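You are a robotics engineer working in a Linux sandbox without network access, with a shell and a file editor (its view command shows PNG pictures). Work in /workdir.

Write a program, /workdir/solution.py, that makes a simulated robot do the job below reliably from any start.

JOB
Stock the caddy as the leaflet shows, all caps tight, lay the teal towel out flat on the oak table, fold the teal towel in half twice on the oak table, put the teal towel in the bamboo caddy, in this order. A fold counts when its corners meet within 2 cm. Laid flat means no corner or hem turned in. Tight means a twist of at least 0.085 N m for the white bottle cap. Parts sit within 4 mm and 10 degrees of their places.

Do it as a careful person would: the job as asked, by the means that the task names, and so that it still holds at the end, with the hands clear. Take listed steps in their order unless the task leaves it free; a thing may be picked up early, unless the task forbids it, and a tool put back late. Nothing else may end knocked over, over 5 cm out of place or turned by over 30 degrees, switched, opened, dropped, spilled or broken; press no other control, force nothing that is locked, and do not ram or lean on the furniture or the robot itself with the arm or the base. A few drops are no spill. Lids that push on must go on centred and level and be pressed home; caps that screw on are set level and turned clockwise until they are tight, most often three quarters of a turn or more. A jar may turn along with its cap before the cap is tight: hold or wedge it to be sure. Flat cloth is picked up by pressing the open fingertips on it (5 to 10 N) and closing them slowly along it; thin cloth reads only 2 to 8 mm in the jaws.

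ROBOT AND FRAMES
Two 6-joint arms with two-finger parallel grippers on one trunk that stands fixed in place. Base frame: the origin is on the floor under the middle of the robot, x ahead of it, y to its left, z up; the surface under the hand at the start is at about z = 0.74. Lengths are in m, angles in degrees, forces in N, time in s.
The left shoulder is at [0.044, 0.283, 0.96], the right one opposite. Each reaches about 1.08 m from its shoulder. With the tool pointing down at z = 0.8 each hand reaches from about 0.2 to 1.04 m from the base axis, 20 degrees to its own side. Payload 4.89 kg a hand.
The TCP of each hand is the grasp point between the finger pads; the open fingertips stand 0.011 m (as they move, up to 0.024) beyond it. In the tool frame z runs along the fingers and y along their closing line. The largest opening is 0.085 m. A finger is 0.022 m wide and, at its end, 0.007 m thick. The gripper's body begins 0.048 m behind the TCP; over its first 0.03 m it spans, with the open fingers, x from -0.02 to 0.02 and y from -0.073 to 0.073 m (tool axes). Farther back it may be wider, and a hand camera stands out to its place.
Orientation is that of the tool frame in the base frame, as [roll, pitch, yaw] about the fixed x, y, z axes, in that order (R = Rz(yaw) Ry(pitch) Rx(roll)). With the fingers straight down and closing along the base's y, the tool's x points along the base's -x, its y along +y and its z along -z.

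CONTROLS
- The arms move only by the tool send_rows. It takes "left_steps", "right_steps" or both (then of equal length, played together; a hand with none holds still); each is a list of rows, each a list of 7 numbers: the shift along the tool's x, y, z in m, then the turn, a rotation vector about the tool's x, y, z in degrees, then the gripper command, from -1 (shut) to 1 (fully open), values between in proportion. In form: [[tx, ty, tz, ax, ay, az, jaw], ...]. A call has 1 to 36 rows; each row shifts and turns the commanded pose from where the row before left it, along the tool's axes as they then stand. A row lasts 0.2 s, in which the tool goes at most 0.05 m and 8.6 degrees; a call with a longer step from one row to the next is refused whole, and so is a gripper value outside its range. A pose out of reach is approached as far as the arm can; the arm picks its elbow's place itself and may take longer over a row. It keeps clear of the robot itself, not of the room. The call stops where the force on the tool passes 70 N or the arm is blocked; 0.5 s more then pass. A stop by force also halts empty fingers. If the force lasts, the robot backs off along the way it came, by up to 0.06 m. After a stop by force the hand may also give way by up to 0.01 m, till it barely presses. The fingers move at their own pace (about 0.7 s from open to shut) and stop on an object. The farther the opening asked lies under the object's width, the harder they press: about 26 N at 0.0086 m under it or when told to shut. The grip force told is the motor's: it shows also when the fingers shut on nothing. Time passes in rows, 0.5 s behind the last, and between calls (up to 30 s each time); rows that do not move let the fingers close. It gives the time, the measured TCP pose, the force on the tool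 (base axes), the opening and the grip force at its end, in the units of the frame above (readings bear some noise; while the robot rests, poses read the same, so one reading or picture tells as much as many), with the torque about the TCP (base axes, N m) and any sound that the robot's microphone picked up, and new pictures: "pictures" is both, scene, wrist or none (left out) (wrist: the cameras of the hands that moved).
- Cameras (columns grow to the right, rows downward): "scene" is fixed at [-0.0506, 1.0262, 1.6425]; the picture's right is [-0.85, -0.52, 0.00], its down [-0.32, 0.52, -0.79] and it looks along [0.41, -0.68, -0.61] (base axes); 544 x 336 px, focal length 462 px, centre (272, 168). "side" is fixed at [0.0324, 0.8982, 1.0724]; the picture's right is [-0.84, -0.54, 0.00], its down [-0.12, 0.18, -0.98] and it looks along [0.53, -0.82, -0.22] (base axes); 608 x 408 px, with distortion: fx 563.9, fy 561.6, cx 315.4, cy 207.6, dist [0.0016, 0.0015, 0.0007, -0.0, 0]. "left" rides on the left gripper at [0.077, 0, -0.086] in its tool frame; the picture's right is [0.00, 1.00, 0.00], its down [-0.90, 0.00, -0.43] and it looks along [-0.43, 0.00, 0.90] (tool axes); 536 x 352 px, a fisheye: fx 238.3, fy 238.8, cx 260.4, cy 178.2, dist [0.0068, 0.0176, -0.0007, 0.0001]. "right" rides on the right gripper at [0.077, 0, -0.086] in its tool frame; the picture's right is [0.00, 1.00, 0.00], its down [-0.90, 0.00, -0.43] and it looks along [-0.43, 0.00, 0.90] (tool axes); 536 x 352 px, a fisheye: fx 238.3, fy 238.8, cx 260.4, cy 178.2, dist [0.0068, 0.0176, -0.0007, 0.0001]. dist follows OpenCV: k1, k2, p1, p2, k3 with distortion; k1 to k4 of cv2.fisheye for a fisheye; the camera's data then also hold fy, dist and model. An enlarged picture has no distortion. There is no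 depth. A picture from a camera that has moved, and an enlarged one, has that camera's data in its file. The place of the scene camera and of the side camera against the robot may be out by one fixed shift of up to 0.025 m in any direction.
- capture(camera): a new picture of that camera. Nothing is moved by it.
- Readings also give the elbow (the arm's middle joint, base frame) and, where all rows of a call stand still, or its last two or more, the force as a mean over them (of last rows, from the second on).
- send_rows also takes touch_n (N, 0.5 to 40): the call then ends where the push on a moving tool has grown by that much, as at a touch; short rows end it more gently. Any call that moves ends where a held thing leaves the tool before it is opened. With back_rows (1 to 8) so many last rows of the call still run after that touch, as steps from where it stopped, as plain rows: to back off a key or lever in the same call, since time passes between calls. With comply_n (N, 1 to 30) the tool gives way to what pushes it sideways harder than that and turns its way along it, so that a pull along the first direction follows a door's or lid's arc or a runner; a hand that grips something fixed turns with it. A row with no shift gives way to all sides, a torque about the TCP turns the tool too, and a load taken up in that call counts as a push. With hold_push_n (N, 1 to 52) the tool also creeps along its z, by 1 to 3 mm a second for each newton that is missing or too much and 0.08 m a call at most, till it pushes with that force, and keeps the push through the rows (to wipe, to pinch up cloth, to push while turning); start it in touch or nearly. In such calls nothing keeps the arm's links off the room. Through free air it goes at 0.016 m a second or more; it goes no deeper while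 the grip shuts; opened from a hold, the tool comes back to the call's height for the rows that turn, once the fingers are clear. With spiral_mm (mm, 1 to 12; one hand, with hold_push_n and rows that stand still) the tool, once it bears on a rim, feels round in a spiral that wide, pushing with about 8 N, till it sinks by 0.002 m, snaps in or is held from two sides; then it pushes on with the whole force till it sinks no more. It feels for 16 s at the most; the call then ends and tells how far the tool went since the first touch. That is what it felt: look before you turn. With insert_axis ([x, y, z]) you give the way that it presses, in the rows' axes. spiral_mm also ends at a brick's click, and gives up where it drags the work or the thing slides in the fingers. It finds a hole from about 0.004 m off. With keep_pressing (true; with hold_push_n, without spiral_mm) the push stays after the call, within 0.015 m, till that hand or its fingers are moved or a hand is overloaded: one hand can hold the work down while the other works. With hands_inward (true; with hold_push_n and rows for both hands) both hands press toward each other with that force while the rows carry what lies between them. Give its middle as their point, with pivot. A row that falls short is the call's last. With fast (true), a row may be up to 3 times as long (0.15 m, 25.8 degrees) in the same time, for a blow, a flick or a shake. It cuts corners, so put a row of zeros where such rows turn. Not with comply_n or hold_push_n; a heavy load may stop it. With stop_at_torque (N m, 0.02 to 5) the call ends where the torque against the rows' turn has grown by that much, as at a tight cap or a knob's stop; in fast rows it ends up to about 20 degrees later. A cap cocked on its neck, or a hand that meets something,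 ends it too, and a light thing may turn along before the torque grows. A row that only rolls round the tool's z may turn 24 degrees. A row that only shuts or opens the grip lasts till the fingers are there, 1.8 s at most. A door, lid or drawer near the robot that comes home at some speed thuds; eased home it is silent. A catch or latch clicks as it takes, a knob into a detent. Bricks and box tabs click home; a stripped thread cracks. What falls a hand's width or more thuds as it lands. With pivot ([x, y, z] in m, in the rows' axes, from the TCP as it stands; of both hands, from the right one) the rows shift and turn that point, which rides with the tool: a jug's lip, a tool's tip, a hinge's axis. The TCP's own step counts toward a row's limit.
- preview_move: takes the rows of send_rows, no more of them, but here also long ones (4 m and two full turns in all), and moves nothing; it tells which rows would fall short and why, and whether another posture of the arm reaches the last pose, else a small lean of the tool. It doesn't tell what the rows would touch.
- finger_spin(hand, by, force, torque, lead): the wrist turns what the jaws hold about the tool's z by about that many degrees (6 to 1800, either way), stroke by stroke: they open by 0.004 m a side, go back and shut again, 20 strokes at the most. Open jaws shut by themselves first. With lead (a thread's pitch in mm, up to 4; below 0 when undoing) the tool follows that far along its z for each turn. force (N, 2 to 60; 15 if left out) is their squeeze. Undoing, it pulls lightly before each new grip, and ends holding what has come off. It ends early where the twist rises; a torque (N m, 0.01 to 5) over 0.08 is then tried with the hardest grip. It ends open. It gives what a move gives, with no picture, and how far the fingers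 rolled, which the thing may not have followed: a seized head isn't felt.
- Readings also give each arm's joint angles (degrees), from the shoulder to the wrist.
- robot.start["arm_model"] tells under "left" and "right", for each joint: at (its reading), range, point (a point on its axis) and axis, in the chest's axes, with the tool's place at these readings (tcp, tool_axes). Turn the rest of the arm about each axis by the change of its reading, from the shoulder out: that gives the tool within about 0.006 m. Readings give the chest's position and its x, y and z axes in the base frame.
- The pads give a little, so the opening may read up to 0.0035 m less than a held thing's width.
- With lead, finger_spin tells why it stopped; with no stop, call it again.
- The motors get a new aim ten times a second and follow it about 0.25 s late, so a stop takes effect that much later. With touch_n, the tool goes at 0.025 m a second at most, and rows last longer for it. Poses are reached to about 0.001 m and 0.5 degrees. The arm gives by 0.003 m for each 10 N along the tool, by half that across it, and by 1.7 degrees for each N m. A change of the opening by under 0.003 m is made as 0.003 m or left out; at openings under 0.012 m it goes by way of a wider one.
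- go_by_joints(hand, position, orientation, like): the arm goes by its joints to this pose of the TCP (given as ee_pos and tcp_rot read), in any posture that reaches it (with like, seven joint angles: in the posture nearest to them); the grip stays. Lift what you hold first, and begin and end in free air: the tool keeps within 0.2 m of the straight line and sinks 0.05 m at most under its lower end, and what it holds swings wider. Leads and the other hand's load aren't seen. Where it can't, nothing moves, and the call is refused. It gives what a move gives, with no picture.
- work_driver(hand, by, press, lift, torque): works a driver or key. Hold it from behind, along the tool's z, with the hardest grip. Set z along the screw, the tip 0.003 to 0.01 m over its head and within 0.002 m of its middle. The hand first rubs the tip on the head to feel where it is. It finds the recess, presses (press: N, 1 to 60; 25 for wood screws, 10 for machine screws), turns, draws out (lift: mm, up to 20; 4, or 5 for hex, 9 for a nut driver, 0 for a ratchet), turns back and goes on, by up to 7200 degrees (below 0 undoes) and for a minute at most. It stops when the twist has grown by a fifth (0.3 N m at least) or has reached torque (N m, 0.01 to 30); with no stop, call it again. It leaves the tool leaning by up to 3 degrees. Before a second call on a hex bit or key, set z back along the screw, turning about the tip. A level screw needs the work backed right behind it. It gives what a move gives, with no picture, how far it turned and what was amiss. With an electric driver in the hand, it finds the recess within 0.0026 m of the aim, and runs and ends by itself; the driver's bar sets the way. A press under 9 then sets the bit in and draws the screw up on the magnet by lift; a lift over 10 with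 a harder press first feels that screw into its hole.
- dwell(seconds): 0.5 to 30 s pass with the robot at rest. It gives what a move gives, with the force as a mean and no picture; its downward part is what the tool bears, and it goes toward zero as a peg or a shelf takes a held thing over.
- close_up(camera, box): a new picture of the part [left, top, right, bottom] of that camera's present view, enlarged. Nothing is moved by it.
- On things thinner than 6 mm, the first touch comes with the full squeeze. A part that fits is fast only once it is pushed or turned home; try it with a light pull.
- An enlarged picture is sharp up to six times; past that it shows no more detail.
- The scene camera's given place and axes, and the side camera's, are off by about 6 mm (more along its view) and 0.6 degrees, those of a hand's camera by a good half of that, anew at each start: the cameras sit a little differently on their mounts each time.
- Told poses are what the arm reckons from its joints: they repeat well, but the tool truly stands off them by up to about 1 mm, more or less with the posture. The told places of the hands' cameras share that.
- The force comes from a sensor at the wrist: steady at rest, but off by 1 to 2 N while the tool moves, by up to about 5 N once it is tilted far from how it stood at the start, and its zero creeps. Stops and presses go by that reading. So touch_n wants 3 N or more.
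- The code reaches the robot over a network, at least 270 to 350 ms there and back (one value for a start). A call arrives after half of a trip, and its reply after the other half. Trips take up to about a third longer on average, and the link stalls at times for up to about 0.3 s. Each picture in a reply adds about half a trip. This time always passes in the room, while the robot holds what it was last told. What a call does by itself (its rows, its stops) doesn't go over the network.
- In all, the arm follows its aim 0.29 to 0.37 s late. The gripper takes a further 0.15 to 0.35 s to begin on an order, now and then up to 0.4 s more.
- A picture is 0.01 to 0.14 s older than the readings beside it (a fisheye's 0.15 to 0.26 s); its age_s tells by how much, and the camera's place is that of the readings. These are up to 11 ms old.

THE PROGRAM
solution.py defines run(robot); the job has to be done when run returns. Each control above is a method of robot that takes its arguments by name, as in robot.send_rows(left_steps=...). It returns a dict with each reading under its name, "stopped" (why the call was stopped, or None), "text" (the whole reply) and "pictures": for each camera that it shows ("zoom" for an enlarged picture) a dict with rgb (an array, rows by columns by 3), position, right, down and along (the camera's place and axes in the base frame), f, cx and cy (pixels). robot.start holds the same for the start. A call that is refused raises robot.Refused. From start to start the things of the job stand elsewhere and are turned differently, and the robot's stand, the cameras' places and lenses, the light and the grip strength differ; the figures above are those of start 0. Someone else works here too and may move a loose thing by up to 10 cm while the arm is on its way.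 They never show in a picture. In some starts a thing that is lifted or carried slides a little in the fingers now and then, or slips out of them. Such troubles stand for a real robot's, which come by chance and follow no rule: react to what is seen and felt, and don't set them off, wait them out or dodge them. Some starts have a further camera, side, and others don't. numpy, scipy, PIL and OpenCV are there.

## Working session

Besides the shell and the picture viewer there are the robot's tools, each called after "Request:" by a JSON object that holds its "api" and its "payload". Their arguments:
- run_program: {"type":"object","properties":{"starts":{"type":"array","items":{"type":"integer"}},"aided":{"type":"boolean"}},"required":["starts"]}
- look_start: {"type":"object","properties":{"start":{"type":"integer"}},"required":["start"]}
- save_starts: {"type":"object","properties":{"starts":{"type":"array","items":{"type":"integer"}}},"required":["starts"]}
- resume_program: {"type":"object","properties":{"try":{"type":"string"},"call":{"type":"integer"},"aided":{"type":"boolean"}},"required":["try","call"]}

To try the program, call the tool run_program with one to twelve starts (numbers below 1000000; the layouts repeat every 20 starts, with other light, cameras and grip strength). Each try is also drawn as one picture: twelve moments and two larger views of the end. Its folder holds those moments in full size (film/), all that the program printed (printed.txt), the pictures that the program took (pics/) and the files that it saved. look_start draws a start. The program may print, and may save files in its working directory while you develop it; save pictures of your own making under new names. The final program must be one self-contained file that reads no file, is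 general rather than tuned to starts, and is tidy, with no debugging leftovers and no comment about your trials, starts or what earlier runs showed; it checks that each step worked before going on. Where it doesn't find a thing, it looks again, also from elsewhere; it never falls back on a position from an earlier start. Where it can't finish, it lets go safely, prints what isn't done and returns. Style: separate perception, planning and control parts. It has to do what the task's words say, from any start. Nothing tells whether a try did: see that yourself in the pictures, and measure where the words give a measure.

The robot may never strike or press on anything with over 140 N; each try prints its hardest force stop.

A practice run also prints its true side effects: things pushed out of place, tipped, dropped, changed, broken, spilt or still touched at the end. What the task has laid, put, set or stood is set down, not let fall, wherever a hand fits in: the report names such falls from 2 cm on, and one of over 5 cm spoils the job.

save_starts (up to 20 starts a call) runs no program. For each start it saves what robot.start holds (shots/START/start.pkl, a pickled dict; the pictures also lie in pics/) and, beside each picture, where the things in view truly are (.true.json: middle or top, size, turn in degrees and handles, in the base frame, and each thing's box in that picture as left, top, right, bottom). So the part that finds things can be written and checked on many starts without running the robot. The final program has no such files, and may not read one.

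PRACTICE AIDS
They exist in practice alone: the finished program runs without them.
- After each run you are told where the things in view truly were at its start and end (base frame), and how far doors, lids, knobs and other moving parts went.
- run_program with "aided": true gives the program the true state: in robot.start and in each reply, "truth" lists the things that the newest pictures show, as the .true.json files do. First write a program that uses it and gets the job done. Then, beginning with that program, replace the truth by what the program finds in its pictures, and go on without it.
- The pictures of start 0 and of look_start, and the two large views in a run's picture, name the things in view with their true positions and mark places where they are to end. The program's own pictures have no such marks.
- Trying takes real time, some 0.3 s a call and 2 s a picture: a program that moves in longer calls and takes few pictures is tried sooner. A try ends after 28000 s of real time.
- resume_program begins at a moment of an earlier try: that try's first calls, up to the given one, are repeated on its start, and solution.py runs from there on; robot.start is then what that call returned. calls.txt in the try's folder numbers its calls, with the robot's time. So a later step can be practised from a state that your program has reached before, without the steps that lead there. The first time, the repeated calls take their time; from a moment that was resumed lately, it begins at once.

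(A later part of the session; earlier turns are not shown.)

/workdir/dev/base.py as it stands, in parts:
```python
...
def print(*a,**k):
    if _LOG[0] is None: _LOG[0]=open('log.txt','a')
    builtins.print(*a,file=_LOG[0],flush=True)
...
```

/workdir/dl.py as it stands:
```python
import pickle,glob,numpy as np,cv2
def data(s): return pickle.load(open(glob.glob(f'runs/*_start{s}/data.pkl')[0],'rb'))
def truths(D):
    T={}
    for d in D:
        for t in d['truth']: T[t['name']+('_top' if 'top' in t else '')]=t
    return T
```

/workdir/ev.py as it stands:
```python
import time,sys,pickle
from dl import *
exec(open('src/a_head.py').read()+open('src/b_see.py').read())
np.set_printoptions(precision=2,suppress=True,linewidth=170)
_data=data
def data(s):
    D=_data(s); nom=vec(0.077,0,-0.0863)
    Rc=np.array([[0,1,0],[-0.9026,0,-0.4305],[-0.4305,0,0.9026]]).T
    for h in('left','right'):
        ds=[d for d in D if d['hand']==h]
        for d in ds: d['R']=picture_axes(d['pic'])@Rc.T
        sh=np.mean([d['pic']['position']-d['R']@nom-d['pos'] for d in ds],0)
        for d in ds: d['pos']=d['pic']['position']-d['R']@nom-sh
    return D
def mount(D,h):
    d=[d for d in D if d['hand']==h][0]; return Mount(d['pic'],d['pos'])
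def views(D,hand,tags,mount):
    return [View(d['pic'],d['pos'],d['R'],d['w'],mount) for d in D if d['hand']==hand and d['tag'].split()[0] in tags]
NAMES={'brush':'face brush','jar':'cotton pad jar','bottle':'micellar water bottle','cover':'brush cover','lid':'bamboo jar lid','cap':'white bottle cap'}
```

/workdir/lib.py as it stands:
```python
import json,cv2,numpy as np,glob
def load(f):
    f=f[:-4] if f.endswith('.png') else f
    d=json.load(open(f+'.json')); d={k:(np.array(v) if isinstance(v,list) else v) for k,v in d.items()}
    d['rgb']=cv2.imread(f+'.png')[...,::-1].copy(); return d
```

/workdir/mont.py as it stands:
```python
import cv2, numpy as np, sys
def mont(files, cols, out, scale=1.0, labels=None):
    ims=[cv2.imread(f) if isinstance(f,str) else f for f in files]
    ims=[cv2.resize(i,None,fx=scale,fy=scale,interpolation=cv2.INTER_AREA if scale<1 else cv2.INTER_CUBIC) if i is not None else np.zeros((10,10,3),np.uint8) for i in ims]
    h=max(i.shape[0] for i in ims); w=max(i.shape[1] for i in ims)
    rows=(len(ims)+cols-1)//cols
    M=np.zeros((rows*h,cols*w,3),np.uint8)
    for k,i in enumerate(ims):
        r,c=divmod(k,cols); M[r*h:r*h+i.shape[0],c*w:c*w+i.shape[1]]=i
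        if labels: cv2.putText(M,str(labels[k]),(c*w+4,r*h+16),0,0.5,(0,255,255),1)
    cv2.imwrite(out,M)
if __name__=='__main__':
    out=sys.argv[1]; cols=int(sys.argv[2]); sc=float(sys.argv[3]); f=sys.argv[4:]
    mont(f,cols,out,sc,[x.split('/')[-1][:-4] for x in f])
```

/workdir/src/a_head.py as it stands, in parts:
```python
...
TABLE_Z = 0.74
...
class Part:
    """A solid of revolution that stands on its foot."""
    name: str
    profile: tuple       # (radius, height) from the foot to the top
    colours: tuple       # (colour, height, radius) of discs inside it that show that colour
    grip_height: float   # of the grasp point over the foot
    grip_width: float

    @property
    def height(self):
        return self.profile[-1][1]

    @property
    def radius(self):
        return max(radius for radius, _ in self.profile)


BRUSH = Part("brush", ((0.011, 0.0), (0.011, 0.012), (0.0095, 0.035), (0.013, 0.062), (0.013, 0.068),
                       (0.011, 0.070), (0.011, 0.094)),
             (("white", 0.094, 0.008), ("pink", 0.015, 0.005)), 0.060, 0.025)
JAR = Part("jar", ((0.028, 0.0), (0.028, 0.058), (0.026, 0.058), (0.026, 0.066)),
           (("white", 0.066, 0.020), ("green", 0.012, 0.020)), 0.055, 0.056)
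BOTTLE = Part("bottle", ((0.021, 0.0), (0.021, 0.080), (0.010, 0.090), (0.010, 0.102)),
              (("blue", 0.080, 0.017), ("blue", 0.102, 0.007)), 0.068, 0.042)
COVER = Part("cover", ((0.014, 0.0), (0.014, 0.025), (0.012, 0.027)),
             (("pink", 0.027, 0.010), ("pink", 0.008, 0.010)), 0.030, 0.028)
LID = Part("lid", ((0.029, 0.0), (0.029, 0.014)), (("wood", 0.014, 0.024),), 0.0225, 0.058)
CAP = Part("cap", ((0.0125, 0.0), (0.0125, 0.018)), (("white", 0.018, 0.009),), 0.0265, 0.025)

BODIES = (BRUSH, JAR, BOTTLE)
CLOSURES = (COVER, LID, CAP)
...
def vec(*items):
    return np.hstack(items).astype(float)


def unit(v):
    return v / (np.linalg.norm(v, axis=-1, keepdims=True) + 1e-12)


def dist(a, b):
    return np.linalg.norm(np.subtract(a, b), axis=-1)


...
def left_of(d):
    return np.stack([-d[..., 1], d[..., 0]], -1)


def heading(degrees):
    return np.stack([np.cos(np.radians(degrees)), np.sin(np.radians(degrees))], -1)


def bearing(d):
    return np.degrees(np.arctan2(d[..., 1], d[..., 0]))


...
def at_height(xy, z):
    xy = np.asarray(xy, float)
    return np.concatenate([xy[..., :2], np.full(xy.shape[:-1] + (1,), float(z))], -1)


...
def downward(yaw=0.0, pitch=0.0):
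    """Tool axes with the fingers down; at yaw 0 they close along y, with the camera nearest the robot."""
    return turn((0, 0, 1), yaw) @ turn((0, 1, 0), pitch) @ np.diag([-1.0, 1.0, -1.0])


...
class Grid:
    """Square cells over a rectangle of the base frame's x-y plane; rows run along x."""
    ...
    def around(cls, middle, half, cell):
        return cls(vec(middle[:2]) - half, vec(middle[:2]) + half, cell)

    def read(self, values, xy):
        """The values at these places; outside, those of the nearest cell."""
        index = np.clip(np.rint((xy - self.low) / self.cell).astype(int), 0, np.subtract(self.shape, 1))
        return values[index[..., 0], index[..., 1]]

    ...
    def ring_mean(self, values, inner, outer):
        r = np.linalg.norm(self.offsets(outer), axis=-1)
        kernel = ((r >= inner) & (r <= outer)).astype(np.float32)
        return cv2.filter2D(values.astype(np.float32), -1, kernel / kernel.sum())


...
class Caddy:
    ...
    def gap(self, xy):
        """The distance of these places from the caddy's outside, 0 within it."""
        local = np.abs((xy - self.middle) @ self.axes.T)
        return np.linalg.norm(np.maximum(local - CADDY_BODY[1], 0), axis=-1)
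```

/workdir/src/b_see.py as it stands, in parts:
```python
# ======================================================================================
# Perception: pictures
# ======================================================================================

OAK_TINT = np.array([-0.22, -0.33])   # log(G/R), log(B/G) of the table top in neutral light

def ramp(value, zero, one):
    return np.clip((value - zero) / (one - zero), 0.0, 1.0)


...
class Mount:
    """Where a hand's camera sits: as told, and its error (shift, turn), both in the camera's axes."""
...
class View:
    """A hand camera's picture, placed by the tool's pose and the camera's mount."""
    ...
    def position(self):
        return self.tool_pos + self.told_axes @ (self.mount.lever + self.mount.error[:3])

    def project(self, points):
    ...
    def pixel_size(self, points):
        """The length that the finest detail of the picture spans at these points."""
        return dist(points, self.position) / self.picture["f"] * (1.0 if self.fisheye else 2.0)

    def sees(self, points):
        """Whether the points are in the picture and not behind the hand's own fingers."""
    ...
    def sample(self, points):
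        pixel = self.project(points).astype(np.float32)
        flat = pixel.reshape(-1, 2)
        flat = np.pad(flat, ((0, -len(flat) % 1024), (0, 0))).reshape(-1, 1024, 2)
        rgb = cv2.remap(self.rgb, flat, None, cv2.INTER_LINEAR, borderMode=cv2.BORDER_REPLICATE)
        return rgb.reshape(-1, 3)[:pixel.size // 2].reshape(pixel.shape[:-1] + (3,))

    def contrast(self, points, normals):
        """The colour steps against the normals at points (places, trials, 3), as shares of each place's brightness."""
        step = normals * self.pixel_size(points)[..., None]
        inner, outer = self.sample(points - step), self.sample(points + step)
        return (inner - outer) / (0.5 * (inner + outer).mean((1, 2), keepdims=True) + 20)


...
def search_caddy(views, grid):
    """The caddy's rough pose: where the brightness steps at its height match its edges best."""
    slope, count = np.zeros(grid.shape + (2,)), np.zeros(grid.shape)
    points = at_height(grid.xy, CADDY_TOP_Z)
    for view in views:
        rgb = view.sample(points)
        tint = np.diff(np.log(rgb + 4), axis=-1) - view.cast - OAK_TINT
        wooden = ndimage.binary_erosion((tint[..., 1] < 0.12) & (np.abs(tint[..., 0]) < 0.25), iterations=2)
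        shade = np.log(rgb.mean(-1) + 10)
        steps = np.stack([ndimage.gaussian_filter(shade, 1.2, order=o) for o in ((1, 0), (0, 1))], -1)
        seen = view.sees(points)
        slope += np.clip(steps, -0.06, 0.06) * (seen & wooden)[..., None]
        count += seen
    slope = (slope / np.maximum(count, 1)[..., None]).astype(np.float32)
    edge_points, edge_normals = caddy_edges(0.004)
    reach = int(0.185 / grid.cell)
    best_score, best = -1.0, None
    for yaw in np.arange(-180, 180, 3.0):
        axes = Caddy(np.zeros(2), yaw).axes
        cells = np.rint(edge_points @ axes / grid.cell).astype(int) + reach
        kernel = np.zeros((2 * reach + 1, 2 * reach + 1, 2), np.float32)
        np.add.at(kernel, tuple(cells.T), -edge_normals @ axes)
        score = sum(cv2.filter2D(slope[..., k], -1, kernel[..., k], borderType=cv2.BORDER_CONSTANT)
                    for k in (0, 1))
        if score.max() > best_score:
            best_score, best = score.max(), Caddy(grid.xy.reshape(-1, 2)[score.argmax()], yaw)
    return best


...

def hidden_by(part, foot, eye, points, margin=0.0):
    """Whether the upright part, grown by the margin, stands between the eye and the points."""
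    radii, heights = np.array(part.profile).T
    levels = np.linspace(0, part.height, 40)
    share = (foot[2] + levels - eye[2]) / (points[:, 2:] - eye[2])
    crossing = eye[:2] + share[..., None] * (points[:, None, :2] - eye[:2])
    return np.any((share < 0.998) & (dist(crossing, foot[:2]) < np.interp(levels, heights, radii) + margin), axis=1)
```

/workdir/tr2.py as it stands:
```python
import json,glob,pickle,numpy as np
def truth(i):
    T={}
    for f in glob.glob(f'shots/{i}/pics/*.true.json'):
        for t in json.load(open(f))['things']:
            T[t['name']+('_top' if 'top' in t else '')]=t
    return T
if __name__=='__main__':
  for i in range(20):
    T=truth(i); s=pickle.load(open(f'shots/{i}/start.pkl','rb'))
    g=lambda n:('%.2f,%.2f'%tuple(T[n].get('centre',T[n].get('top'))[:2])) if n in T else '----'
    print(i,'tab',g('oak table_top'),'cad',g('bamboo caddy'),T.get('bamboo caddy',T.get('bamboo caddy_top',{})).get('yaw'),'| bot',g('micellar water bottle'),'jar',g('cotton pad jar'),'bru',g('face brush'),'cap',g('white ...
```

```bash
cd /workdir; python3 - <<'E'
s=open('src/b_see.py').read()
i=s.index('def hidden_by'); hid=s[i:]; s=s[:i].rstrip()+'\n\n\n'
open('src/b_see.py','w').write(s)
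open('src/c_parts.py','w').write('''# ======================================================================================
# Perception: the parts
# ======================================================================================

'''+hid+'''

def part_edges(part, foot, eye):
    """Points on the visible rims and flanks of the upright part, and the directions across them."""
    toward, reach = bearing(eye[:2] - foot[:2]), dist(eye[:2], foot[:2])
    points, tangents, outward = [], [], []
    for radius, height in [part.profile[k] for k in part.rims]:
        radial = heading(np.arange(0, 360, 7.5))
        points += list(at_height(radius * radial, height))
        tangents += list(at_height(left_of(radial), 0))
        outward += list(at_height(radial, 0))
    for (r0, z0), (r1, z1) in zip(part.profile, part.profile[1:]):
        for z in np.arange(z0 + 0.0015, z1 - 0.001, 0.002):
            flare = (r1 - r0) / (z1 - z0)
            radius = r0 + flare * (z - z0)
            cosine = (radius + flare * (eye[2] - foot[2] - z)) / reach
            if abs(cosine) < 1:
                for radial in heading(toward + np.degrees(np.arccos(cosine)) * np.array([-1, 1])):
                    points.append(vec(radius * radial, z))
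                    tangents.append(vec(flare * radial, 1))
                    outward.append(vec(radial, 0))
    points = foot + np.array(points)
    normals = unit(np.cross(tangents, points - eye))
    normals *= np.sign(np.sum(normals * outward, -1, keepdims=True))
    visible = ~hidden_by(part, foot, eye, points, margin=-0.0004)
    return points[visible], normals[visible]


def edge_support(view, part, foot, shifts, standing=()):
    """For each shift of the part, the sum of the edge strengths along its outline; and how many points count."""
    points, normals = part_edges(part, foot, view.position)
    seen = view.sees(points)
    for other, other_foot in standing:
        seen &= ~hidden_by(other, other_foot, view.position, points, margin=0.002)
    if not seen.any():
        return np.zeros(len(shifts)), 0
    step = np.linalg.norm(view.contrast(points[seen, None] + shifts, normals[seen, None]), axis=-1)
    return np.sum(step / (step.max(1, keepdims=True) + 0.12), axis=0), seen.sum()


def fit_part(views, part, foot, window, standing=()):
    """The part's foot, within the window round a guess, that the pictures' edges support best; and that support."""
    for half, cells in ((window, 8), (window / 4, 5), (window / 16, 4)):
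        shifts = at_height(Grid.around((0, 0), half, half / cells).xy.reshape(-1, 2), 0)
        support, count = map(sum, zip(*(edge_support(view, part, foot, shifts, standing) for view in views)))
        foot = foot + shifts[support.argmax()] * (count > 0)
    return foot, support.max() / max(count, 30)
''')
s=open('src/a_head.py').read()
s=s.replace("    colours: tuple ","    rims: tuple          # which points of the profile are sharp rims\n    colours: tuple ")
s=s.replace("(0.011, 0.094)),\n","(0.011, 0.094)), (0, -1),\n").replace("(0.026, 0.066)),\n","(0.026, 0.066)), (0, 1, -1),\n").replace("(0.010, 0.102)),\n","(0.010, 0.102)), (0, 1, -1),\n").replace("(0.012, 0.027)),\n","(0.012, 0.027)), (0, 1),\n").replace("(0.029, 0.014)), ((","(0.029, 0.014)), (0, 1), ((").replace("(0.0125, 0.018)), ((","(0.0125, 0.018)), (0, 1), ((")
open('src/a_head.py','w').write(s)
s=open('ev.py').read()
s=s.replace("+open('src/b_see.py').read()","+open('src/b_see.py').read()+open('src/c_parts.py').read()")
s+='''
def calibrated(s):
    D=data(s); M=pickle.load(open('mounts.pkl','rb')); m=mount(D,'left'); m.error=M[s][0]; return D,truths(D),m,Caddy(M[s][2],M[s][3])
def overlay(v,part,foot,size=420,pad=1.15):
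    p,n=part_edges(part,foot,v.position); px=v.project(p); lo,hi=px.min(0),px.max(0); c=(lo+hi)/2; k=size/((hi-lo).max()*pad)
    im=cv2.warpAffine(v.picture['rgb'][...,::-1],np.array([[k,0,size/2-k*c[0]],[0,k,size/2-k*c[1]]]),(size,size),flags=cv2.INTER_CUBIC)
    for q,ok in zip(px,v.sees(p)): cv2.circle(im,tuple(np.rint((q-c)*k+size/2).astype(int)),1,(0,0,255) if ok else (255,255,0),-1)
    return im
'''
open('ev.py','w').write(s)
E
cat > e4.py <<'E'
from ev import *
from mont import mont
s=int(sys.argv[1]); D,T,m,c=calibrated(s); ims=[]
for part in BODIES+CLOSURES:
    d=[d for d in D if d['tag']=='zoom '+NAMES[part.name]][0]; v=View(d['pic'],d['pos'],d['R'],d['w'],m)
    f0=vec(T[NAMES[part.name]]['centre'][:2],TABLE_Z); f,q=fit_part([v],part,f0,0.004); print(part.name,(f-f0)*1000,q)
    ims.append(overlay(v,part,f,500))
mont(ims,3,'v/a.png')
E
python3 e4.py 24
```

```text
brush [-1.7   0.24  0.  ] 0.403228022257487
jar [ 0.18 -0.14  0.  ] 0.5489420510508531
bottle [-0.06  0.12  0.  ] 0.5136800626429116
cover [-0.57  0.62  0.  ] 0.6038391663856113
lid [-0.2  0.8  0. ] 0.5896419949001737
cap [0.14 0.94 0.  ] 0.7445405252863851
```

View /workdir/v/a.png

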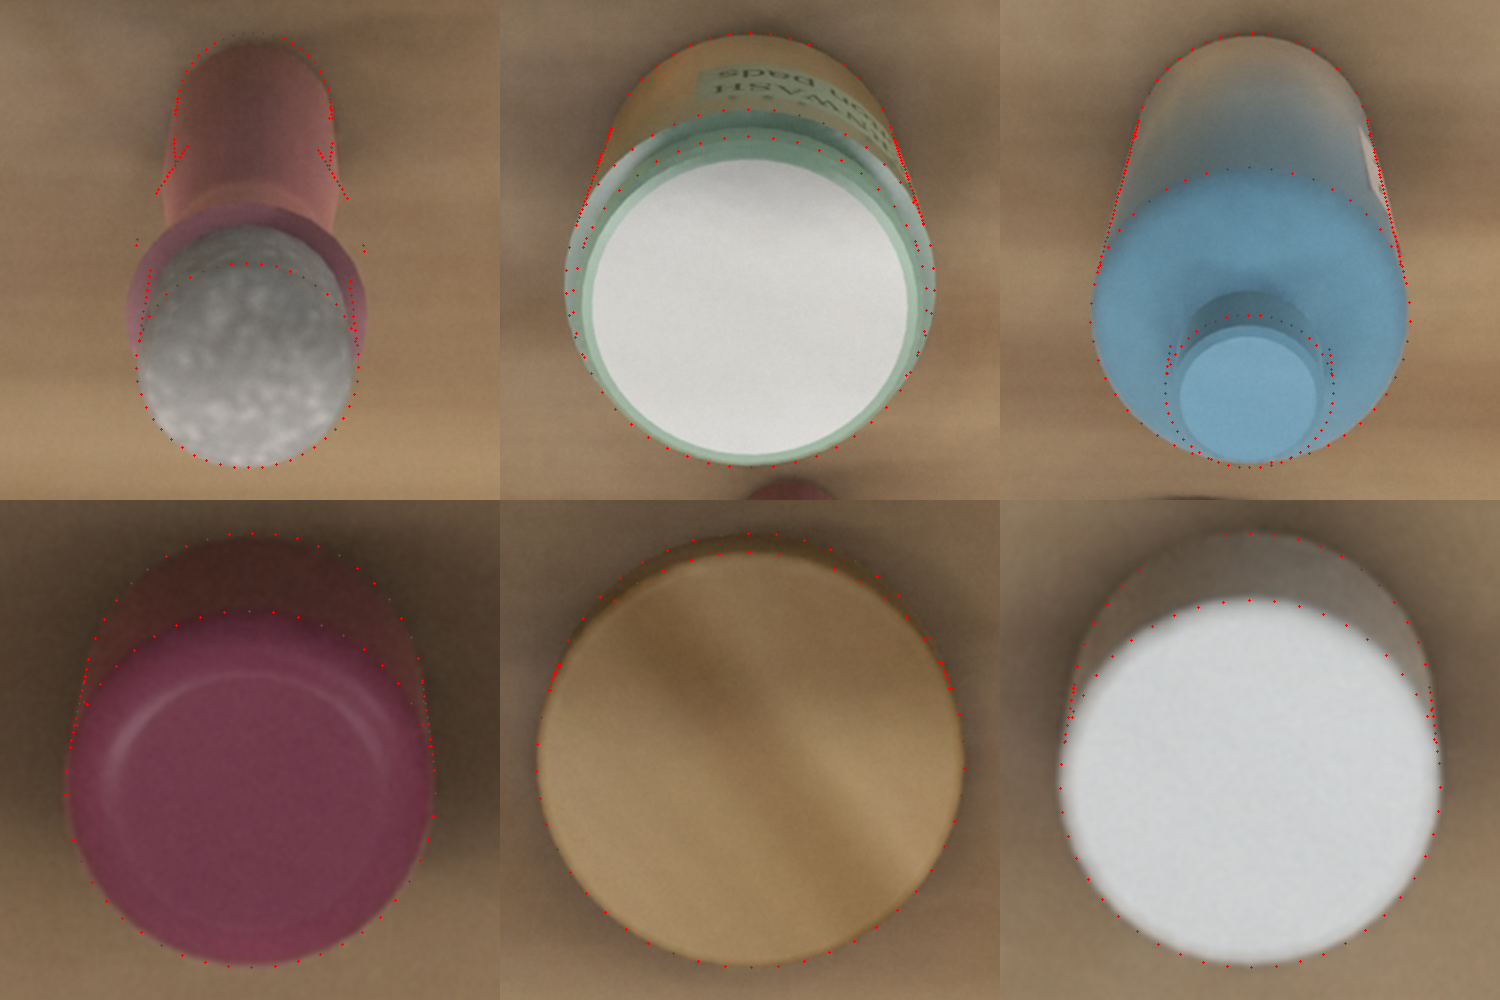

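```bash
cd /workdir; cat > e5.py <<'E'
from ev import *
from mont import mont
from lib import load
from tr2 import truth
T=truth(0); ims=[]
import glob
for f,part in (('016',BOTTLE),('017',JAR),('018',BRUSH),('019',None),('020',None)):
    p=load(f'runs/010_start0/pics/{f}_zoom.png'); m=Mount(p,p['position']); m.error=np.array([0,0,-0.006,0,0,0]); v=View(p,p['position'],downward(),0.2,m)
    if part is None or f=='018':
        best=min(BODIES+CLOSURES,key=lambda q:dist(v.project(vec(T[NAMES[q.name]]['centre'])),np.array(v.rgb.shape[1::-1])/2)); part=best
    f0=vec(T[NAMES[part.name]]['centre'][:2],TABLE_Z); ft,q=fit_part([v],part,f0,0.008); print(f,part.name,(ft-f0)*1000,q)
    if part in BODIES: ims.append(overlay(v,part,ft,620,1.08))
mont(ims,3,'v/a.png',0.85)
E
python3 e5.py
```

```text
016 bottle [ 3.7 -3.6  0. ] 0.3983768425365486
017 jar [4.48 0.   0.  ] 0.43882402559606043
018 brush [-0.85 -8.28  0.  ] 0.35096352055387675
019 cap [ -2.5 -10.5   0. ] 0.4482513260055374
020 lid [-4.6  -2.75  0.  ] 0.4757077693939209
```

View /workdir/v/a.png

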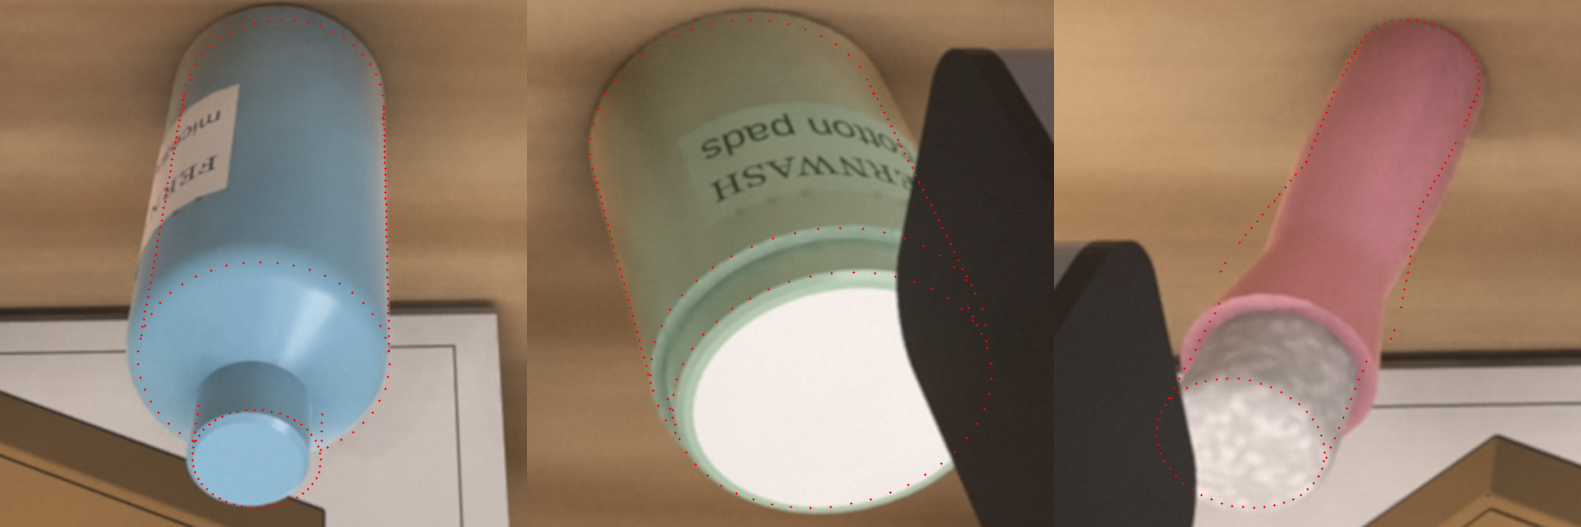

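```bash
cd /workdir; cat > e6.py <<'E'
from ev import *
import dataclasses
S=[calibrated(s) for s in (20,21,24,26,28)]
def prep(part):
    out=[]
    for D,T,m,c in S:
        f0=vec(T[NAMES[part.name]]['centre'][:2],TABLE_Z)
        vs=[View(d['pic'],d['pos'],d['R'],d['w'],m) for d in D if d['hand']=='left' and d['tag'].split()[0] in('zoom','hover')]
        vs=[v for v in vs if v.sees(f0+vec(0,0,part.height)) and v.sees(f0) and dist(v.position[:2],f0[:2])<0.2]
        out.append([vs,f0+vec(-0.0003,0.0002,0)])
    return out
def score(part,P):
    t=n=0
    for vs,f in P:
        for v in vs:
            p,nr=part_edges(part,f,v.position); ok=v.sees(p)
            if not ok.any(): continue
            st=np.linalg.norm(v.contrast(p[ok,None],nr[ok,None]),axis=-1)[:,0]; w=1 if v.fisheye else 3
            t+=w*np.sum(st/(st+0.25)); n+=w*ok.sum()
    return t/n
def opt(part,build,x):
    P=prep(part); x=np.array(x,float)
    mk=lambda x:dataclasses.replace(part,**build(x/1000))
    for it in range(3):
        for p in P: p[1]=fit_part(p[0],mk(x),p[1],0.002)[0]
        for k in range(len(x)):
            ds=np.array([-2,-1,-.5,0,.5,1,2])*(1,0.6,0.3)[it]; sc=[score(mk(x+d*np.eye(len(x))[k]),P) for d in ds]; x[k]+=ds[np.argmax(sc)]
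        print(part.name,x,max(sc),flush=True)
w=sys.argv[1]
if w=='a':
  opt(BRUSH,lambda x:dict(profile=((x[0],0),(x[1],x[2]),(x[3],x[4]),(x[5],x[4]),(x[6],x[7])),rims=(0,2,3,4)),[11,9.7,55,13,72,11,11,92])
  opt(COVER,lambda x:dict(profile=((x[0],0),(x[1],x[2]),(0.011,.027))),[14,14,24])
  opt(LID,lambda x:dict(profile=((x[0],0),(x[1],x[2]))),[29,29,14])
else:
  opt(JAR,lambda x:dict(profile=((x[0],0),(x[0],x[1]),(x[2],x[1]),(x[2],x[3]),(x[4],x[5])),rims=(0,1,3,4)),[28,58,25.5,65,23.5,66])
  opt(BOTTLE,lambda x:dict(profile=((x[0],0),(x[0],x[1]),(x[2],x[3]),(x[2],x[4])),rims=(0,1,2,3)),[21,78,9,90,102])
  opt(CAP,lambda x:dict(profile=((x[0],0),(x[1],x[2]))),[12.5,12.5,18])
E
(OMP_NUM_THREADS=1 python3 e6.py a & OMP_NUM_THREADS=1 python3 e6.py b; wait)
```

```text
jar [28.  59.  25.5 65.  23.5 66.5] 0.4880683183551761
brush [11.5 10.7 55.5 11.  71.  10.5 10.5 92. ] 0.4067202110542721
jar [28.  59.  25.5 65.3 23.2 66.8] 0.49580184361924684
jar [28.15 59.15 25.5  65.6  23.2  66.95] 0.4976791096695676
brush [11.5 10.7 56.7 11.  70.7 10.8 10.8 91.4] 0.41613827752384736
bottle [ 21.   79.    9.   90.5 102. ] 0.4665178370000722
bottle [ 21.   79.    9.   90.8 102.3] 0.4677868421290276
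brush [11.5  10.7  56.4  11.   70.7  10.65 10.8  91.25] 0.41697506169562126
cover [14.  13.5 25. ] 0.4885323049581041
cover [14.  13.5 25. ] 0.4901733895871536
cover [14.15 13.5  25.15] 0.49066623970199347
bottle [ 21.    79.15   9.    90.95 102.3 ] 0.46778190113570706
lid [27.  28.5 13.5] 0.6037378570356432
cap [12.5 12.5 18. ] 0.6578916320685924
lid [26.4 28.5 13.2] 0.6143648495227833
lid [26.25 28.65 13.5 ] 0.6179187528548702
cap [12.2 12.5 18.6] 0.6608665632348534
cap [12.2  12.35 18.75] 0.6639881963315217
```

```bash
cd /workdir; python3 - <<'E'
s=open('src/a_head.py').read()
i=s.index('BRUSH = Part'); j=s.index('BODIES =')
s=s[:i]+'''BRUSH = Part("brush", ((0.0113, 0.0), (0.010, 0.055), (0.013, 0.071), (0.0108, 0.071), (0.0108, 0.092),
                       (0.008, 0.094)), (0, 2, 3, 4),
             (("white", 0.092, 0.008), ("pink", 0.015, 0.005)), 0.060, 0.025)
JAR = Part("jar", ((0.028, 0.0), (0.028, 0.059), (0.0255, 0.059), (0.0255, 0.0655), (0.0233, 0.0665)),
           (0, 1, 3, 4), (("white", 0.066, 0.020),), 0.055, 0.056)
BOTTLE = Part("bottle", ((0.021, 0.0), (0.021, 0.079), (0.009, 0.091), (0.009, 0.102)), (0, 1, 2, 3),
              (("blue", 0.080, 0.017), ("blue", 0.102, 0.007)), 0.068, 0.042)
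COVER = Part("cover", ((0.014, 0.0), (0.0138, 0.025), (0.011, 0.027)), (0, 1),
             (("pink", 0.026, 0.010),), 0.030, 0.028)
LID = Part("lid", ((0.029, 0.0), (0.0288, 0.014)), (0, 1), (("wood", 0.014, 0.024),), 0.0225, 0.058)
CAP = Part("cap", ((0.0125, 0.0), (0.0125, 0.018)), (0, 1), (("white", 0.018, 0.009),), 0.0265, 0.025)

'''+s[j:]
open('src/a_head.py','w').write(s)
E
cat > e7.py <<'E'
from ev import *
E={};C={}
for s in range(20,30):
    D,T,m,c=calibrated(s); S=views(D,'left',['survey'],m)
    for part in BODIES+CLOSURES:
        f0=vec(T[NAMES[part.name]]['centre'][:2],TABLE_Z); r=[]
        dh=[d for d in D if d['tag']=='hover '+NAMES[part.name]][0]; dz=[d for d in D if d['tag']=='zoom '+NAMES[part.name]][0]
        vh=View(dh['pic'],dh['pos'],dh['R'],dh['w'],m); vz=View(dz['pic'],dz['pos'],dz['R'],dz['w'],m,vh.cast)
        for vs in(S,[vh],[vz]):
            f,q=fit_part(vs,part,f0+vec(.002,-.002,0),0.008); r+=[*(f-f0)[:2]*1000,q]
        E.setdefault(part.name,[]).append(r)
        for col,z,rad in part.colours:
            for v in S+[vh]:
                p=f0+vec(0,0,z)+at_height(heading(np.arange(0,360,45))*rad*.7,0)
                if v.sees(p).all():
                    rgb=np.median(v.sample(p),0); lg=np.log(v.rgb[::4,::4].reshape(-1,3)+4); t=np.diff(lg,axis=1)-v.cast-OAK_TINT; ref=np.median(lg[(np.linalg.norm(t,axis=1)<.07)&(lg[:,1]>3.5),1])
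                    C.setdefault((part.name,col,z),[]).append([*(np.diff(np.log(rgb+4))-v.cast),np.log(rgb[1]+4)-ref])
for k,r in E.items(): r=np.array(r); print(k,'mean',r.mean(0),'\n   sd',r.std(0),'minq',r[:,2::3].min(0))
for k,r in C.items(): print(k,len(r),*np.percentile(r,[0,5,50,95,100],axis=0).T)
E
python3 e7.py; python3 e4.py 26 >/dev/null; python3 -c "
import cv2; cv2.imwrite('v/a.png',cv2.imread('v/a.png')[:500])"
```

```text
brush mean [-0.33 -0.16  0.59  0.53 -0.11  0.51 -0.28  0.03  0.41] 
   sd [0.45 1.03 0.03 0.87 0.75 0.02 0.95 0.7  0.01] minq [0.56 0.47 0.38]
jar mean [-0.28  0.08  0.64 -0.12  0.04  0.58  0.15  0.02  0.59] 
   sd [0.37 0.56 0.02 0.54 0.77 0.02 0.37 0.72 0.03] minq [0.61 0.53 0.55]
bottle mean [-0.26  0.31  0.63  0.29 -0.    0.57  0.18  0.    0.54] 
   sd [0.49 1.24 0.02 0.34 0.75 0.01 0.35 0.79 0.03] minq [0.59 0.55 0.49]
cover mean [-0.06  0.01  0.67  0.37 -0.03  0.6   0.05  0.04  0.59] 
   sd [0.62 0.79 0.03 0.32 0.7  0.01 0.3  0.56 0.02] minq [0.62 0.59 0.56]
lid mean [-0.59 -0.23  0.66 -0.43 -0.05  0.63 -0.35  0.15  0.63] 
   sd [0.63 0.97 0.03 0.45 0.53 0.03 0.39 0.54 0.03] minq [0.59 0.59 0.59]
cap mean [-0.5  -0.02  0.73 -0.2  -0.08  0.74 -0.09  0.09  0.75] 
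   sd [0.59 0.72 0.02 0.44 0.58 0.01 0.39 0.62 0.02] minq [0.69 0.72 0.7 ]
('brush', 'white', 0.092) 40 [-0.09 -0.07 -0.05 -0.04 -0.04] [-0.11 -0.09 -0.07 -0.06 -0.05] [-0.09 -0.01  0.39  0.46  0.47]
('brush', 'pink', 0.015) 45 [-0.52 -0.51 -0.47 -0.22 -0.16] [-0.13 -0.12 -0.08 -0.06 -0.04] [-1.03 -0.63 -0.44 -0.07  0.01]
('jar', 'white', 0.066) 45 [-0.09 -0.07 -0.03  0.01  0.02] [-0.1  -0.09 -0.05 -0.    0.02] [0.35 0.41 0.51 0.62 0.64]
('bottle', 'blue', 0.08) 39 [0.22 0.23 0.26 0.28 0.3 ] [0.06 0.06 0.08 0.1  0.11] [-0.1  -0.04  0.17  0.25  0.29]
('bottle', 'blue', 0.102) 39 [0.1  0.12 0.21 0.27 0.28] [-0.03  0.01  0.07  0.09  0.1 ] [-0.11 -0.07  0.32  0.46  0.5 ]
('cover', 'pink', 0.026) 40 [-0.63 -0.62 -0.57 -0.4  -0.4 ] [0.06 0.1  0.15 0.18 0.18] [-0.51 -0.49 -0.18 -0.01  0.02]
('lid', 'wood', 0.014) 40 [-0.23 -0.23 -0.21 -0.2  -0.19] [-0.4  -0.39 -0.36 -0.31 -0.3 ] [-0.04  0.03  0.18  0.26  0.28]
('cap', 'white', 0.018) 45 [-0.09 -0.07 -0.03 -0.    0.01] [-0.1  -0.09 -0.04 -0.01 -0.  ] [0.32 0.4  0.51 0.62 0.63]
```

View /workdir/v/a.png

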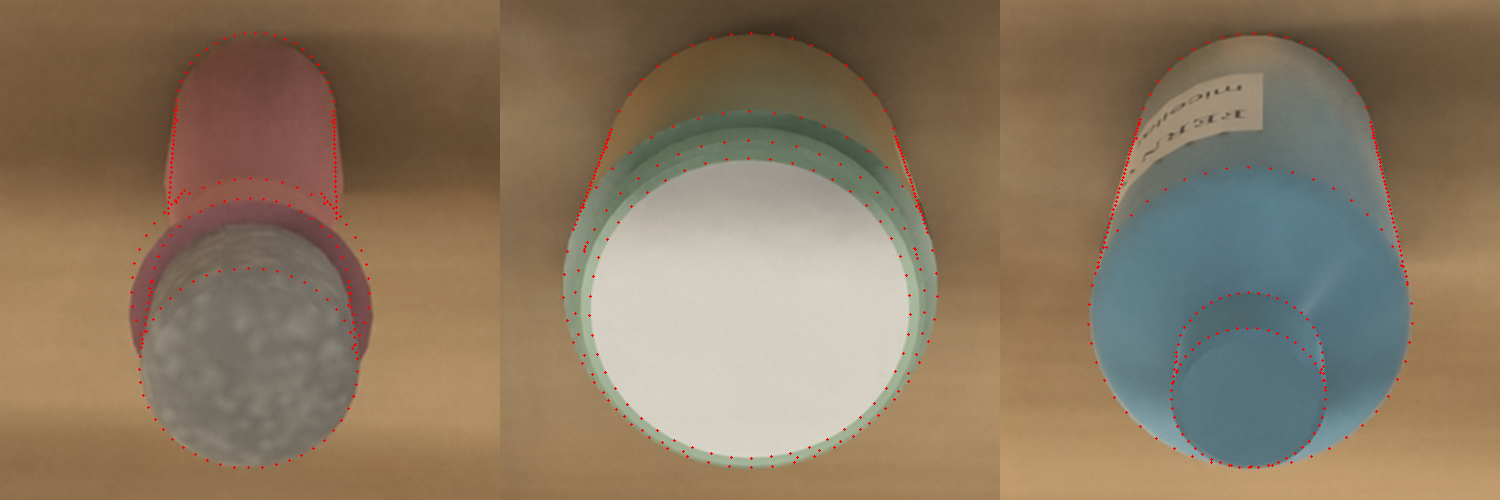

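```bash
cd /workdir; python3 - <<'E'
s=open('src/a_head.py').read()
i=s.index('BRUSH = Part'); j=s.index('BODIES =')
s=s[:i]+'''BRUSH = Part("brush", ((0.011, 0.0), (0.011, 0.045), (0.0095, 0.060), (0.013, 0.077), (0.0108, 0.077),
                       (0.0108, 0.092), (0.008, 0.094)), (0, 3, 4, 5), 5, (-0.05, -0.07), 0.060, 0.025)
JAR = Part("jar", ((0.028, 0.0), (0.028, 0.059), (0.0255, 0.059), (0.0255, 0.0655), (0.0233, 0.0665)),
           (0, 1, 3, 4), 4, (-0.03, -0.05), 0.055, 0.056)
BOTTLE = Part("bottle", ((0.021, 0.0), (0.021, 0.079), (0.009, 0.091), (0.009, 0.102)),
              (0, 1, 2, 3), 1, (0.25, 0.08), 0.068, 0.042)
COVER = Part("cover", ((0.014, 0.0), (0.0138, 0.025), (0.011, 0.027)), (0, 1), 1, (-0.53, 0.14), 0.030, 0.028)
LID = Part("lid", ((0.029, 0.0), (0.0288, 0.014)), (0, 1), 1, (-0.21, -0.35), 0.0225, 0.058)
CAP = Part("cap", ((0.0125, 0.0), (0.0125, 0.018)), (0, 1), 1, (-0.03, -0.04), 0.0265, 0.025)

'''+s[j:]
s=s.replace("    colours: tuple       # (colour, height, radius) of discs inside it that show that colour\n","    face: int            # which of them bounds the face that shows from above\n    tint: tuple          # that face's log(G/R) and log(B/G)\n")
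open('src/a_head.py','w').write(s)
s=open('src/b_see.py').read()
s=s.replace('''    def contrast(self''','''    def tint(self, rgb):
        return np.diff(np.log(rgb + 4), axis=-1) - self.cast

    def contrast(self''')
s=s.replace("tint = np.diff(np.log(rgb + 4), axis=-1) - view.cast - OAK_TINT","tint = view.tint(rgb) - OAK_TINT")
open('src/b_see.py','w').write(s)
s=open('src/c_parts.py').read()
i=s.index('def edge_support')
s=s[:i]+'''def seen_edges(view, part, foot, standing):
    points, normals = part_edges(part, foot, view.position)
    seen = view.sees(points)
    for other, other_foot in standing:
        seen &= ~hidden_by(other, other_foot, view.position, points, margin=0.002)
    return points[seen], normals[seen]


def edge_support(view, points, normals, shifts):
    """For each shift of an outline, the sum of the edge strengths along it."""
    if not len(points):
        return np.zeros(len(shifts))
    step = np.linalg.norm(view.contrast(points[:, None] + shifts, normals[:, None]), axis=-1)
    return np.sum(step / (step.max(1, keepdims=True) + 0.12), axis=0)


def colour_match(view, part, rgb):
    tolerance = 0.07 + 0.2 * np.hypot(*part.tint)
    return ramp(dist(view.tint(rgb), part.tint), 1.6 * tolerance, 0.8 * tolerance) * (rgb.max(-1) > 25)


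def likeness(view, part, foot, standing=()):
    """How well the picture shows the part at this place, from 0 to 1; None where that place is hidden."""
    radius, height = part.profile[part.face]
    face = foot + at_height(np.outer((0.35, 0.7), radius * heading(np.arange(0, 360, 30))).reshape(-1, 2), height)
    seen = view.sees(face)
    for other, other_foot in standing:
        seen &= ~hidden_by(other, other_foot, view.position, face)
    points, normals = seen_edges(view, part, foot, standing)
    if seen.mean() < 0.6 or len(points) < 20:
        return None
    across = np.arange(-3, 4)[:, None] * (normals * view.pixel_size(points)[:, None])[:, None]
    step = np.linalg.norm(view.contrast(points[:, None] + across, normals[:, None]), axis=-1)
    crest = step[:, 2:5].max(1)
    edges = np.mean(ramp(crest, 0.03, 0.09) * ramp(crest / (step.max(1) + 1e-6), 0.6, 0.95))
    return edges * np.sqrt(colour_match(view, part, view.sample(face[seen])).mean())


def fit_part(views, part, foot, window, standing=()):
    """The part's foot, within the window round a guess, that the pictures' edges support best."""
    for half, cells in ((window, 8), (window / 4, 5), (window / 16, 4)):
        shifts = at_height(Grid.around((0, 0), half, half / cells).xy.reshape(-1, 2), 0)
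        support = sum(edge_support(view, *seen_edges(view, part, foot, standing), shifts) for view in views)
        foot = foot + shifts[support.argmax()] * (support.max() > 0)
    return foot


def face_response(view, part, grid, foot_z):
    """How much each cell looks like the middle of the part's top face, and whether the view can tell."""
    radius, height = part.profile[part.face]
    points = at_height(grid.xy, foot_z + height)
    rgb = view.sample(points)
    log = np.log(rgb + 20)
    slopes = [ndimage.gaussian_filter(log, (0.8, 0.8, 0), order=order) for order in ((1, 0, 0), (0, 1, 0))]
    size = np.sqrt(sum((slope ** 2).sum(-1, keepdims=True) for slope in slopes)) + 0.04
    offsets = grid.offsets(radius + grid.cell)
    ring = np.maximum(0, 1 - np.abs(np.linalg.norm(offsets, axis=-1) - radius) / grid.cell)
    kernel = (unit(offsets) * ring[..., None] / ring.sum()).astype(np.float32)
    rim = np.linalg.norm(sum(cv2.filter2D(slopes[k] / size, -1, kernel[..., k]) for k in (0, 1)), axis=-1)
    colour = grid.ring_mean(colour_match(view, part, rgb), 0, 0.75 * radius)
    return rim * colour, grid.ring_mean(view.sees(points), 0, radius) > 0.8


def search_part(views, part, grid, allowed, standing=(), foot_z=TABLE_Z):
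    """Places where the part may stand, with their likeness, the best first."""
    responses, seen = map(np.array, zip(*(face_response(view, part, grid, foot_z) for view in views)))
    score = allowed * (responses * seen).sum(0) / (seen.sum(0) + 0.5)
    found = []
    for _ in range(6):
        xy = grid.xy.reshape(-1, 2)[score.argmax()]
        if score.max() > 0.05:
            score[dist(grid.xy, xy) < 0.015] = 0
            foot = fit_part(views, part, at_height(xy, foot_z), 0.004, standing)
            marks = [m for m in (likeness(view, part, foot, standing) for view in views) if m is not None]
            found.append((sum(marks) / max(len(marks), min(len(views), 1.5)), foot))
    return sorted(found, key=lambda item: -item[0])
'''
open('src/c_parts.py','w').write(s)
E
cat > e8.py <<'E'
from ev import *
g=Grid((0.18,-0.3),(0.9,0.7),0.002)
for s in map(int,sys.argv[1:]):
    D,T,m,c=calibrated(s); S=views(D,'left',['survey'],m); t=time.time(); out=[]
    for part in BODIES+CLOSURES:
        f0=vec(T[NAMES[part.name]]['centre'][:2],TABLE_Z)
        F=search_part(S,part,g,c.gap(g.xy)>part.radius-0.004)
        tr=[q for q,f in F if dist(f,f0)<0.005]; fa=[(q,f) for q,f in F if dist(f,f0)>=0.005]
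        dh=[d for d in D if d['tag']=='hover '+NAMES[part.name]][0]; vh=View(dh['pic'],dh['pos'],dh['R'],dh['w'],m)
        gl=Grid.around(f0,0.14,0.002); F2=search_part([vh],part,gl,c.gap(gl.xy)>part.radius-0.004)
        tr2=[q for q,f in F2 if dist(f,f0)<0.005]; fa2=[q for q,f in F2 if dist(f,f0)>=0.005]
        out.append('%s %.2f/%.2f (%.2f/%.2f)'%(part.name[:3],max(tr+[0]),fa[0][0] if fa else 0,max(tr2+[0]),max(fa2+[0])))
    print(s,' '.join(out),'%.0fs'%(time.time()-t),flush=True)
E
export OMP_NUM_THREADS=1; (python3 e8.py 20 21 22 23 24 & python3 e8.py 25 26 27 28 29; wait)
```

```text
25 bru 0.87/0.60 (0.91/0.38) jar 0.73/0.54 (0.83/0.24) bot 0.87/0.52 (0.84/0.39) cov 0.91/0.53 (0.75/0.45) lid 0.82/0.51 (0.95/0.33) cap 0.72/0.59 (0.81/0.43) 6s
20 bru 0.80/0.56 (0.84/0.42) jar 0.80/0.48 (0.81/0.39) bot 0.89/0.61 (0.84/0.38) cov 0.76/0.49 (0.40/0.40) lid 0.86/0.48 (0.85/0.55) cap 0.79/0.66 (0.82/0.49) 6s
26 bru 0.80/0.54 (0.87/0.35) jar 0.71/0.46 (0.75/0.35) bot 0.93/0.48 (0.92/0.51) cov 0.83/0.48 (0.75/0.46) lid 0.90/0.58 (0.84/0.51) cap 0.85/0.62 (0.83/0.56) 6s
21 bru 0.84/0.54 (0.72/0.35) jar 0.70/0.55 (0.74/0.45) bot 0.93/0.51 (0.92/0.37) cov 0.84/0.48 (0.73/0.48) lid 0.86/0.44 (0.90/0.54) cap 0.73/0.63 (0.75/0.42) 6s
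27 bru 0.83/0.54 (0.83/0.34) jar 0.72/0.53 (0.71/0.32) bot 0.80/0.52 (0.83/0.33) cov 0.90/0.48 (0.62/0.48) lid 0.87/0.66 (0.83/0.56) cap 0.81/0.68 (0.84/0.56) 6s
22 bru 0.87/0.45 (0.85/0.46) jar 0.75/0.43 (0.81/0.57) bot 0.87/0.46 (0.82/0.33) cov 0.87/0.49 (0.92/0.45) lid 0.84/0.71 (0.85/0.53) cap 0.86/0.63 (0.82/0.66) 6s
23 bru 0.85/0.56 (0.89/0.45) jar 0.82/0.52 (0.72/0.42) bot 0.93/0.46 (0.88/0.39) cov 0.94/0.56 (0.86/0.48) lid 0.71/0.62 (0.84/0.49) cap 0.88/0.61 (0.82/0.48) 6s
28 bru 0.89/0.63 (0.87/0.33) jar 0.77/0.53 (0.79/0.37) bot 0.88/0.45 (0.89/0.39) cov 0.81/0.47 (0.53/0.41) lid 0.85/0.50 (0.86/0.47) cap 0.81/0.67 (0.82/0.53) 6s
29 bru 0.85/0.57 (0.88/0.33) jar 0.80/0.55 (0.74/0.42) bot 0.94/0.63 (0.83/0.39) cov 0.77/0.43 (0.67/0.32) lid 0.82/0.57 (0.85/0.47) cap 0.89/0.60 (0.80/0.60) 6s
24 bru 0.85/0.58 (0.82/0.36) jar 0.74/0.56 (0.85/0.39) bot 0.93/0.44 (0.89/0.36) cov 0.90/0.56 (0.85/0.38) lid 0.89/0.43 (0.84/0.36) cap 0.75/0.66 (0.80/0.58) 6s
```

```bash
cd /workdir; cat > e9.py <<'E'
from ev import *
from mont import mont
g=Grid((0.18,-0.3),(0.9,0.7),0.002); ims=[]; lab=[]
for s,part in ((21,CAP),(24,CAP),(27,CAP),(22,LID),(23,LID),(27,LID),(28,BRUSH),(29,BOTTLE)):
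    D,T,m,c=calibrated(s); S=views(D,'left',['survey'],m)
    F=search_part(S,part,g,c.gap(g.xy)>part.radius-0.004); R=[face_response(v,part,g,TABLE_Z) for v in S]
    for q,f in F[:2]:
        print(s,part.name,f[:2],'%.2f'%q,[None if x is None else round(x,2) for x in (likeness(v,part,f) for v in S)],[round(float(g.read(r,f[:2])),2) for r,ok in R if g.read(ok,f[:2])])
    v=max(S,key=lambda v:likeness(v,part,F[1][1]) or 0); ims.append(overlay(v,part,F[1][1],180,2.5))
for s in (20,28):
    D,T,m,c=calibrated(s); d=[d for d in D if d['tag']=='hover brush cover'][0]; v=View(d['pic'],d['pos'],d['R'],d['w'],m); f=vec(T['brush cover']['centre'][:2],TABLE_Z); ims.append(overlay(v,COVER,f,180,2.5)); print(v.tint(v.sample(f[None]+vec(0,0,.026))),v.cast,v.sample(f[None]+vec(0,0,.026)))
mont(ims,5,'v/a.png')
E
python3 e9.py
```

```text
21 cap [0.44 0.27] 0.73 [np.float64(0.71), np.float64(0.78), np.float64(0.71), np.float64(0.71)] [0.84, 0.9, 0.84, 0.88]
21 cap [0.64 0.64] 0.63 [np.float64(0.65), np.float64(0.62), None, np.float64(0.62)] [0.29, 0.37, 0.4]
24 cap [0.37 0.28] 0.75 [None, None, np.float64(0.78), np.float64(0.72)] [0.85, 0.81]
24 cap [0.6  0.49] 0.66 [np.float64(0.74), np.float64(0.47), np.float64(0.74), np.float64(0.69)] [0.26, 0.32, 0.3, 0.3]
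27 cap [0.63 0.26] 0.81 [np.float64(0.8), np.float64(0.78), np.float64(0.87), np.float64(0.77)] [0.86, 0.86, 0.82, 0.82]
27 cap [0.55 0.49] 0.68 [np.float64(0.69), np.float64(0.61), np.float64(0.79), np.float64(0.64)] [0.29, 0.47, 0.33, 0.28]
22 lid [0.61 0.45] 0.84 [np.float64(0.75), np.float64(0.99), np.float64(0.83), np.float64(0.79)] [0.72, 0.7, 0.72, 0.73]
22 lid [0.89 0.42] 0.71 [None, np.float64(0.65), np.float64(0.77), None] [0.26, 0.43]
23 lid [0.71 0.42] 0.71 [np.float64(0.82), np.float64(0.79), np.float64(0.52), None] [0.76, 0.74, 0.43]
23 lid [0.59 0.37] 0.62 [np.float64(0.6), np.float64(0.69), np.float64(0.55), None] [0.1, 0.38, 0.36]
27 lid [0.31 0.31] 0.87 [None, None, np.float64(1.0), np.float64(0.74)] [0.68, 0.61]
27 lid [0.89 0.44] 0.66 [None, np.float64(0.72), np.float64(0.6), None] [0.32, 0.28]
28 brush [0.57 0.35] 0.89 [np.float64(0.94), np.float64(0.82), np.float64(0.93), None] [0.8, 0.84, 0.86]
28 brush [0.87 0.04] 0.63 [np.float64(0.68), None, None, np.float64(0.58)] [0.49, 0.34]
29 bottle [0.33 0.54] 0.94 [None, None, np.float64(0.93), np.float64(0.95)] [0.72, 0.35]
29 bottle [0.33 0.54] 0.63 [None, None, np.float64(0.47), np.float64(0.78)] [0.26, 0.34]
[[-0.39  0.1 ]] [-0.04 -0.1 ] [[219.7  140.82 141.38]]
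[[-0.41  0.12]] [-0.01 -0.02] [[201.36 130.28 143.66]]
```

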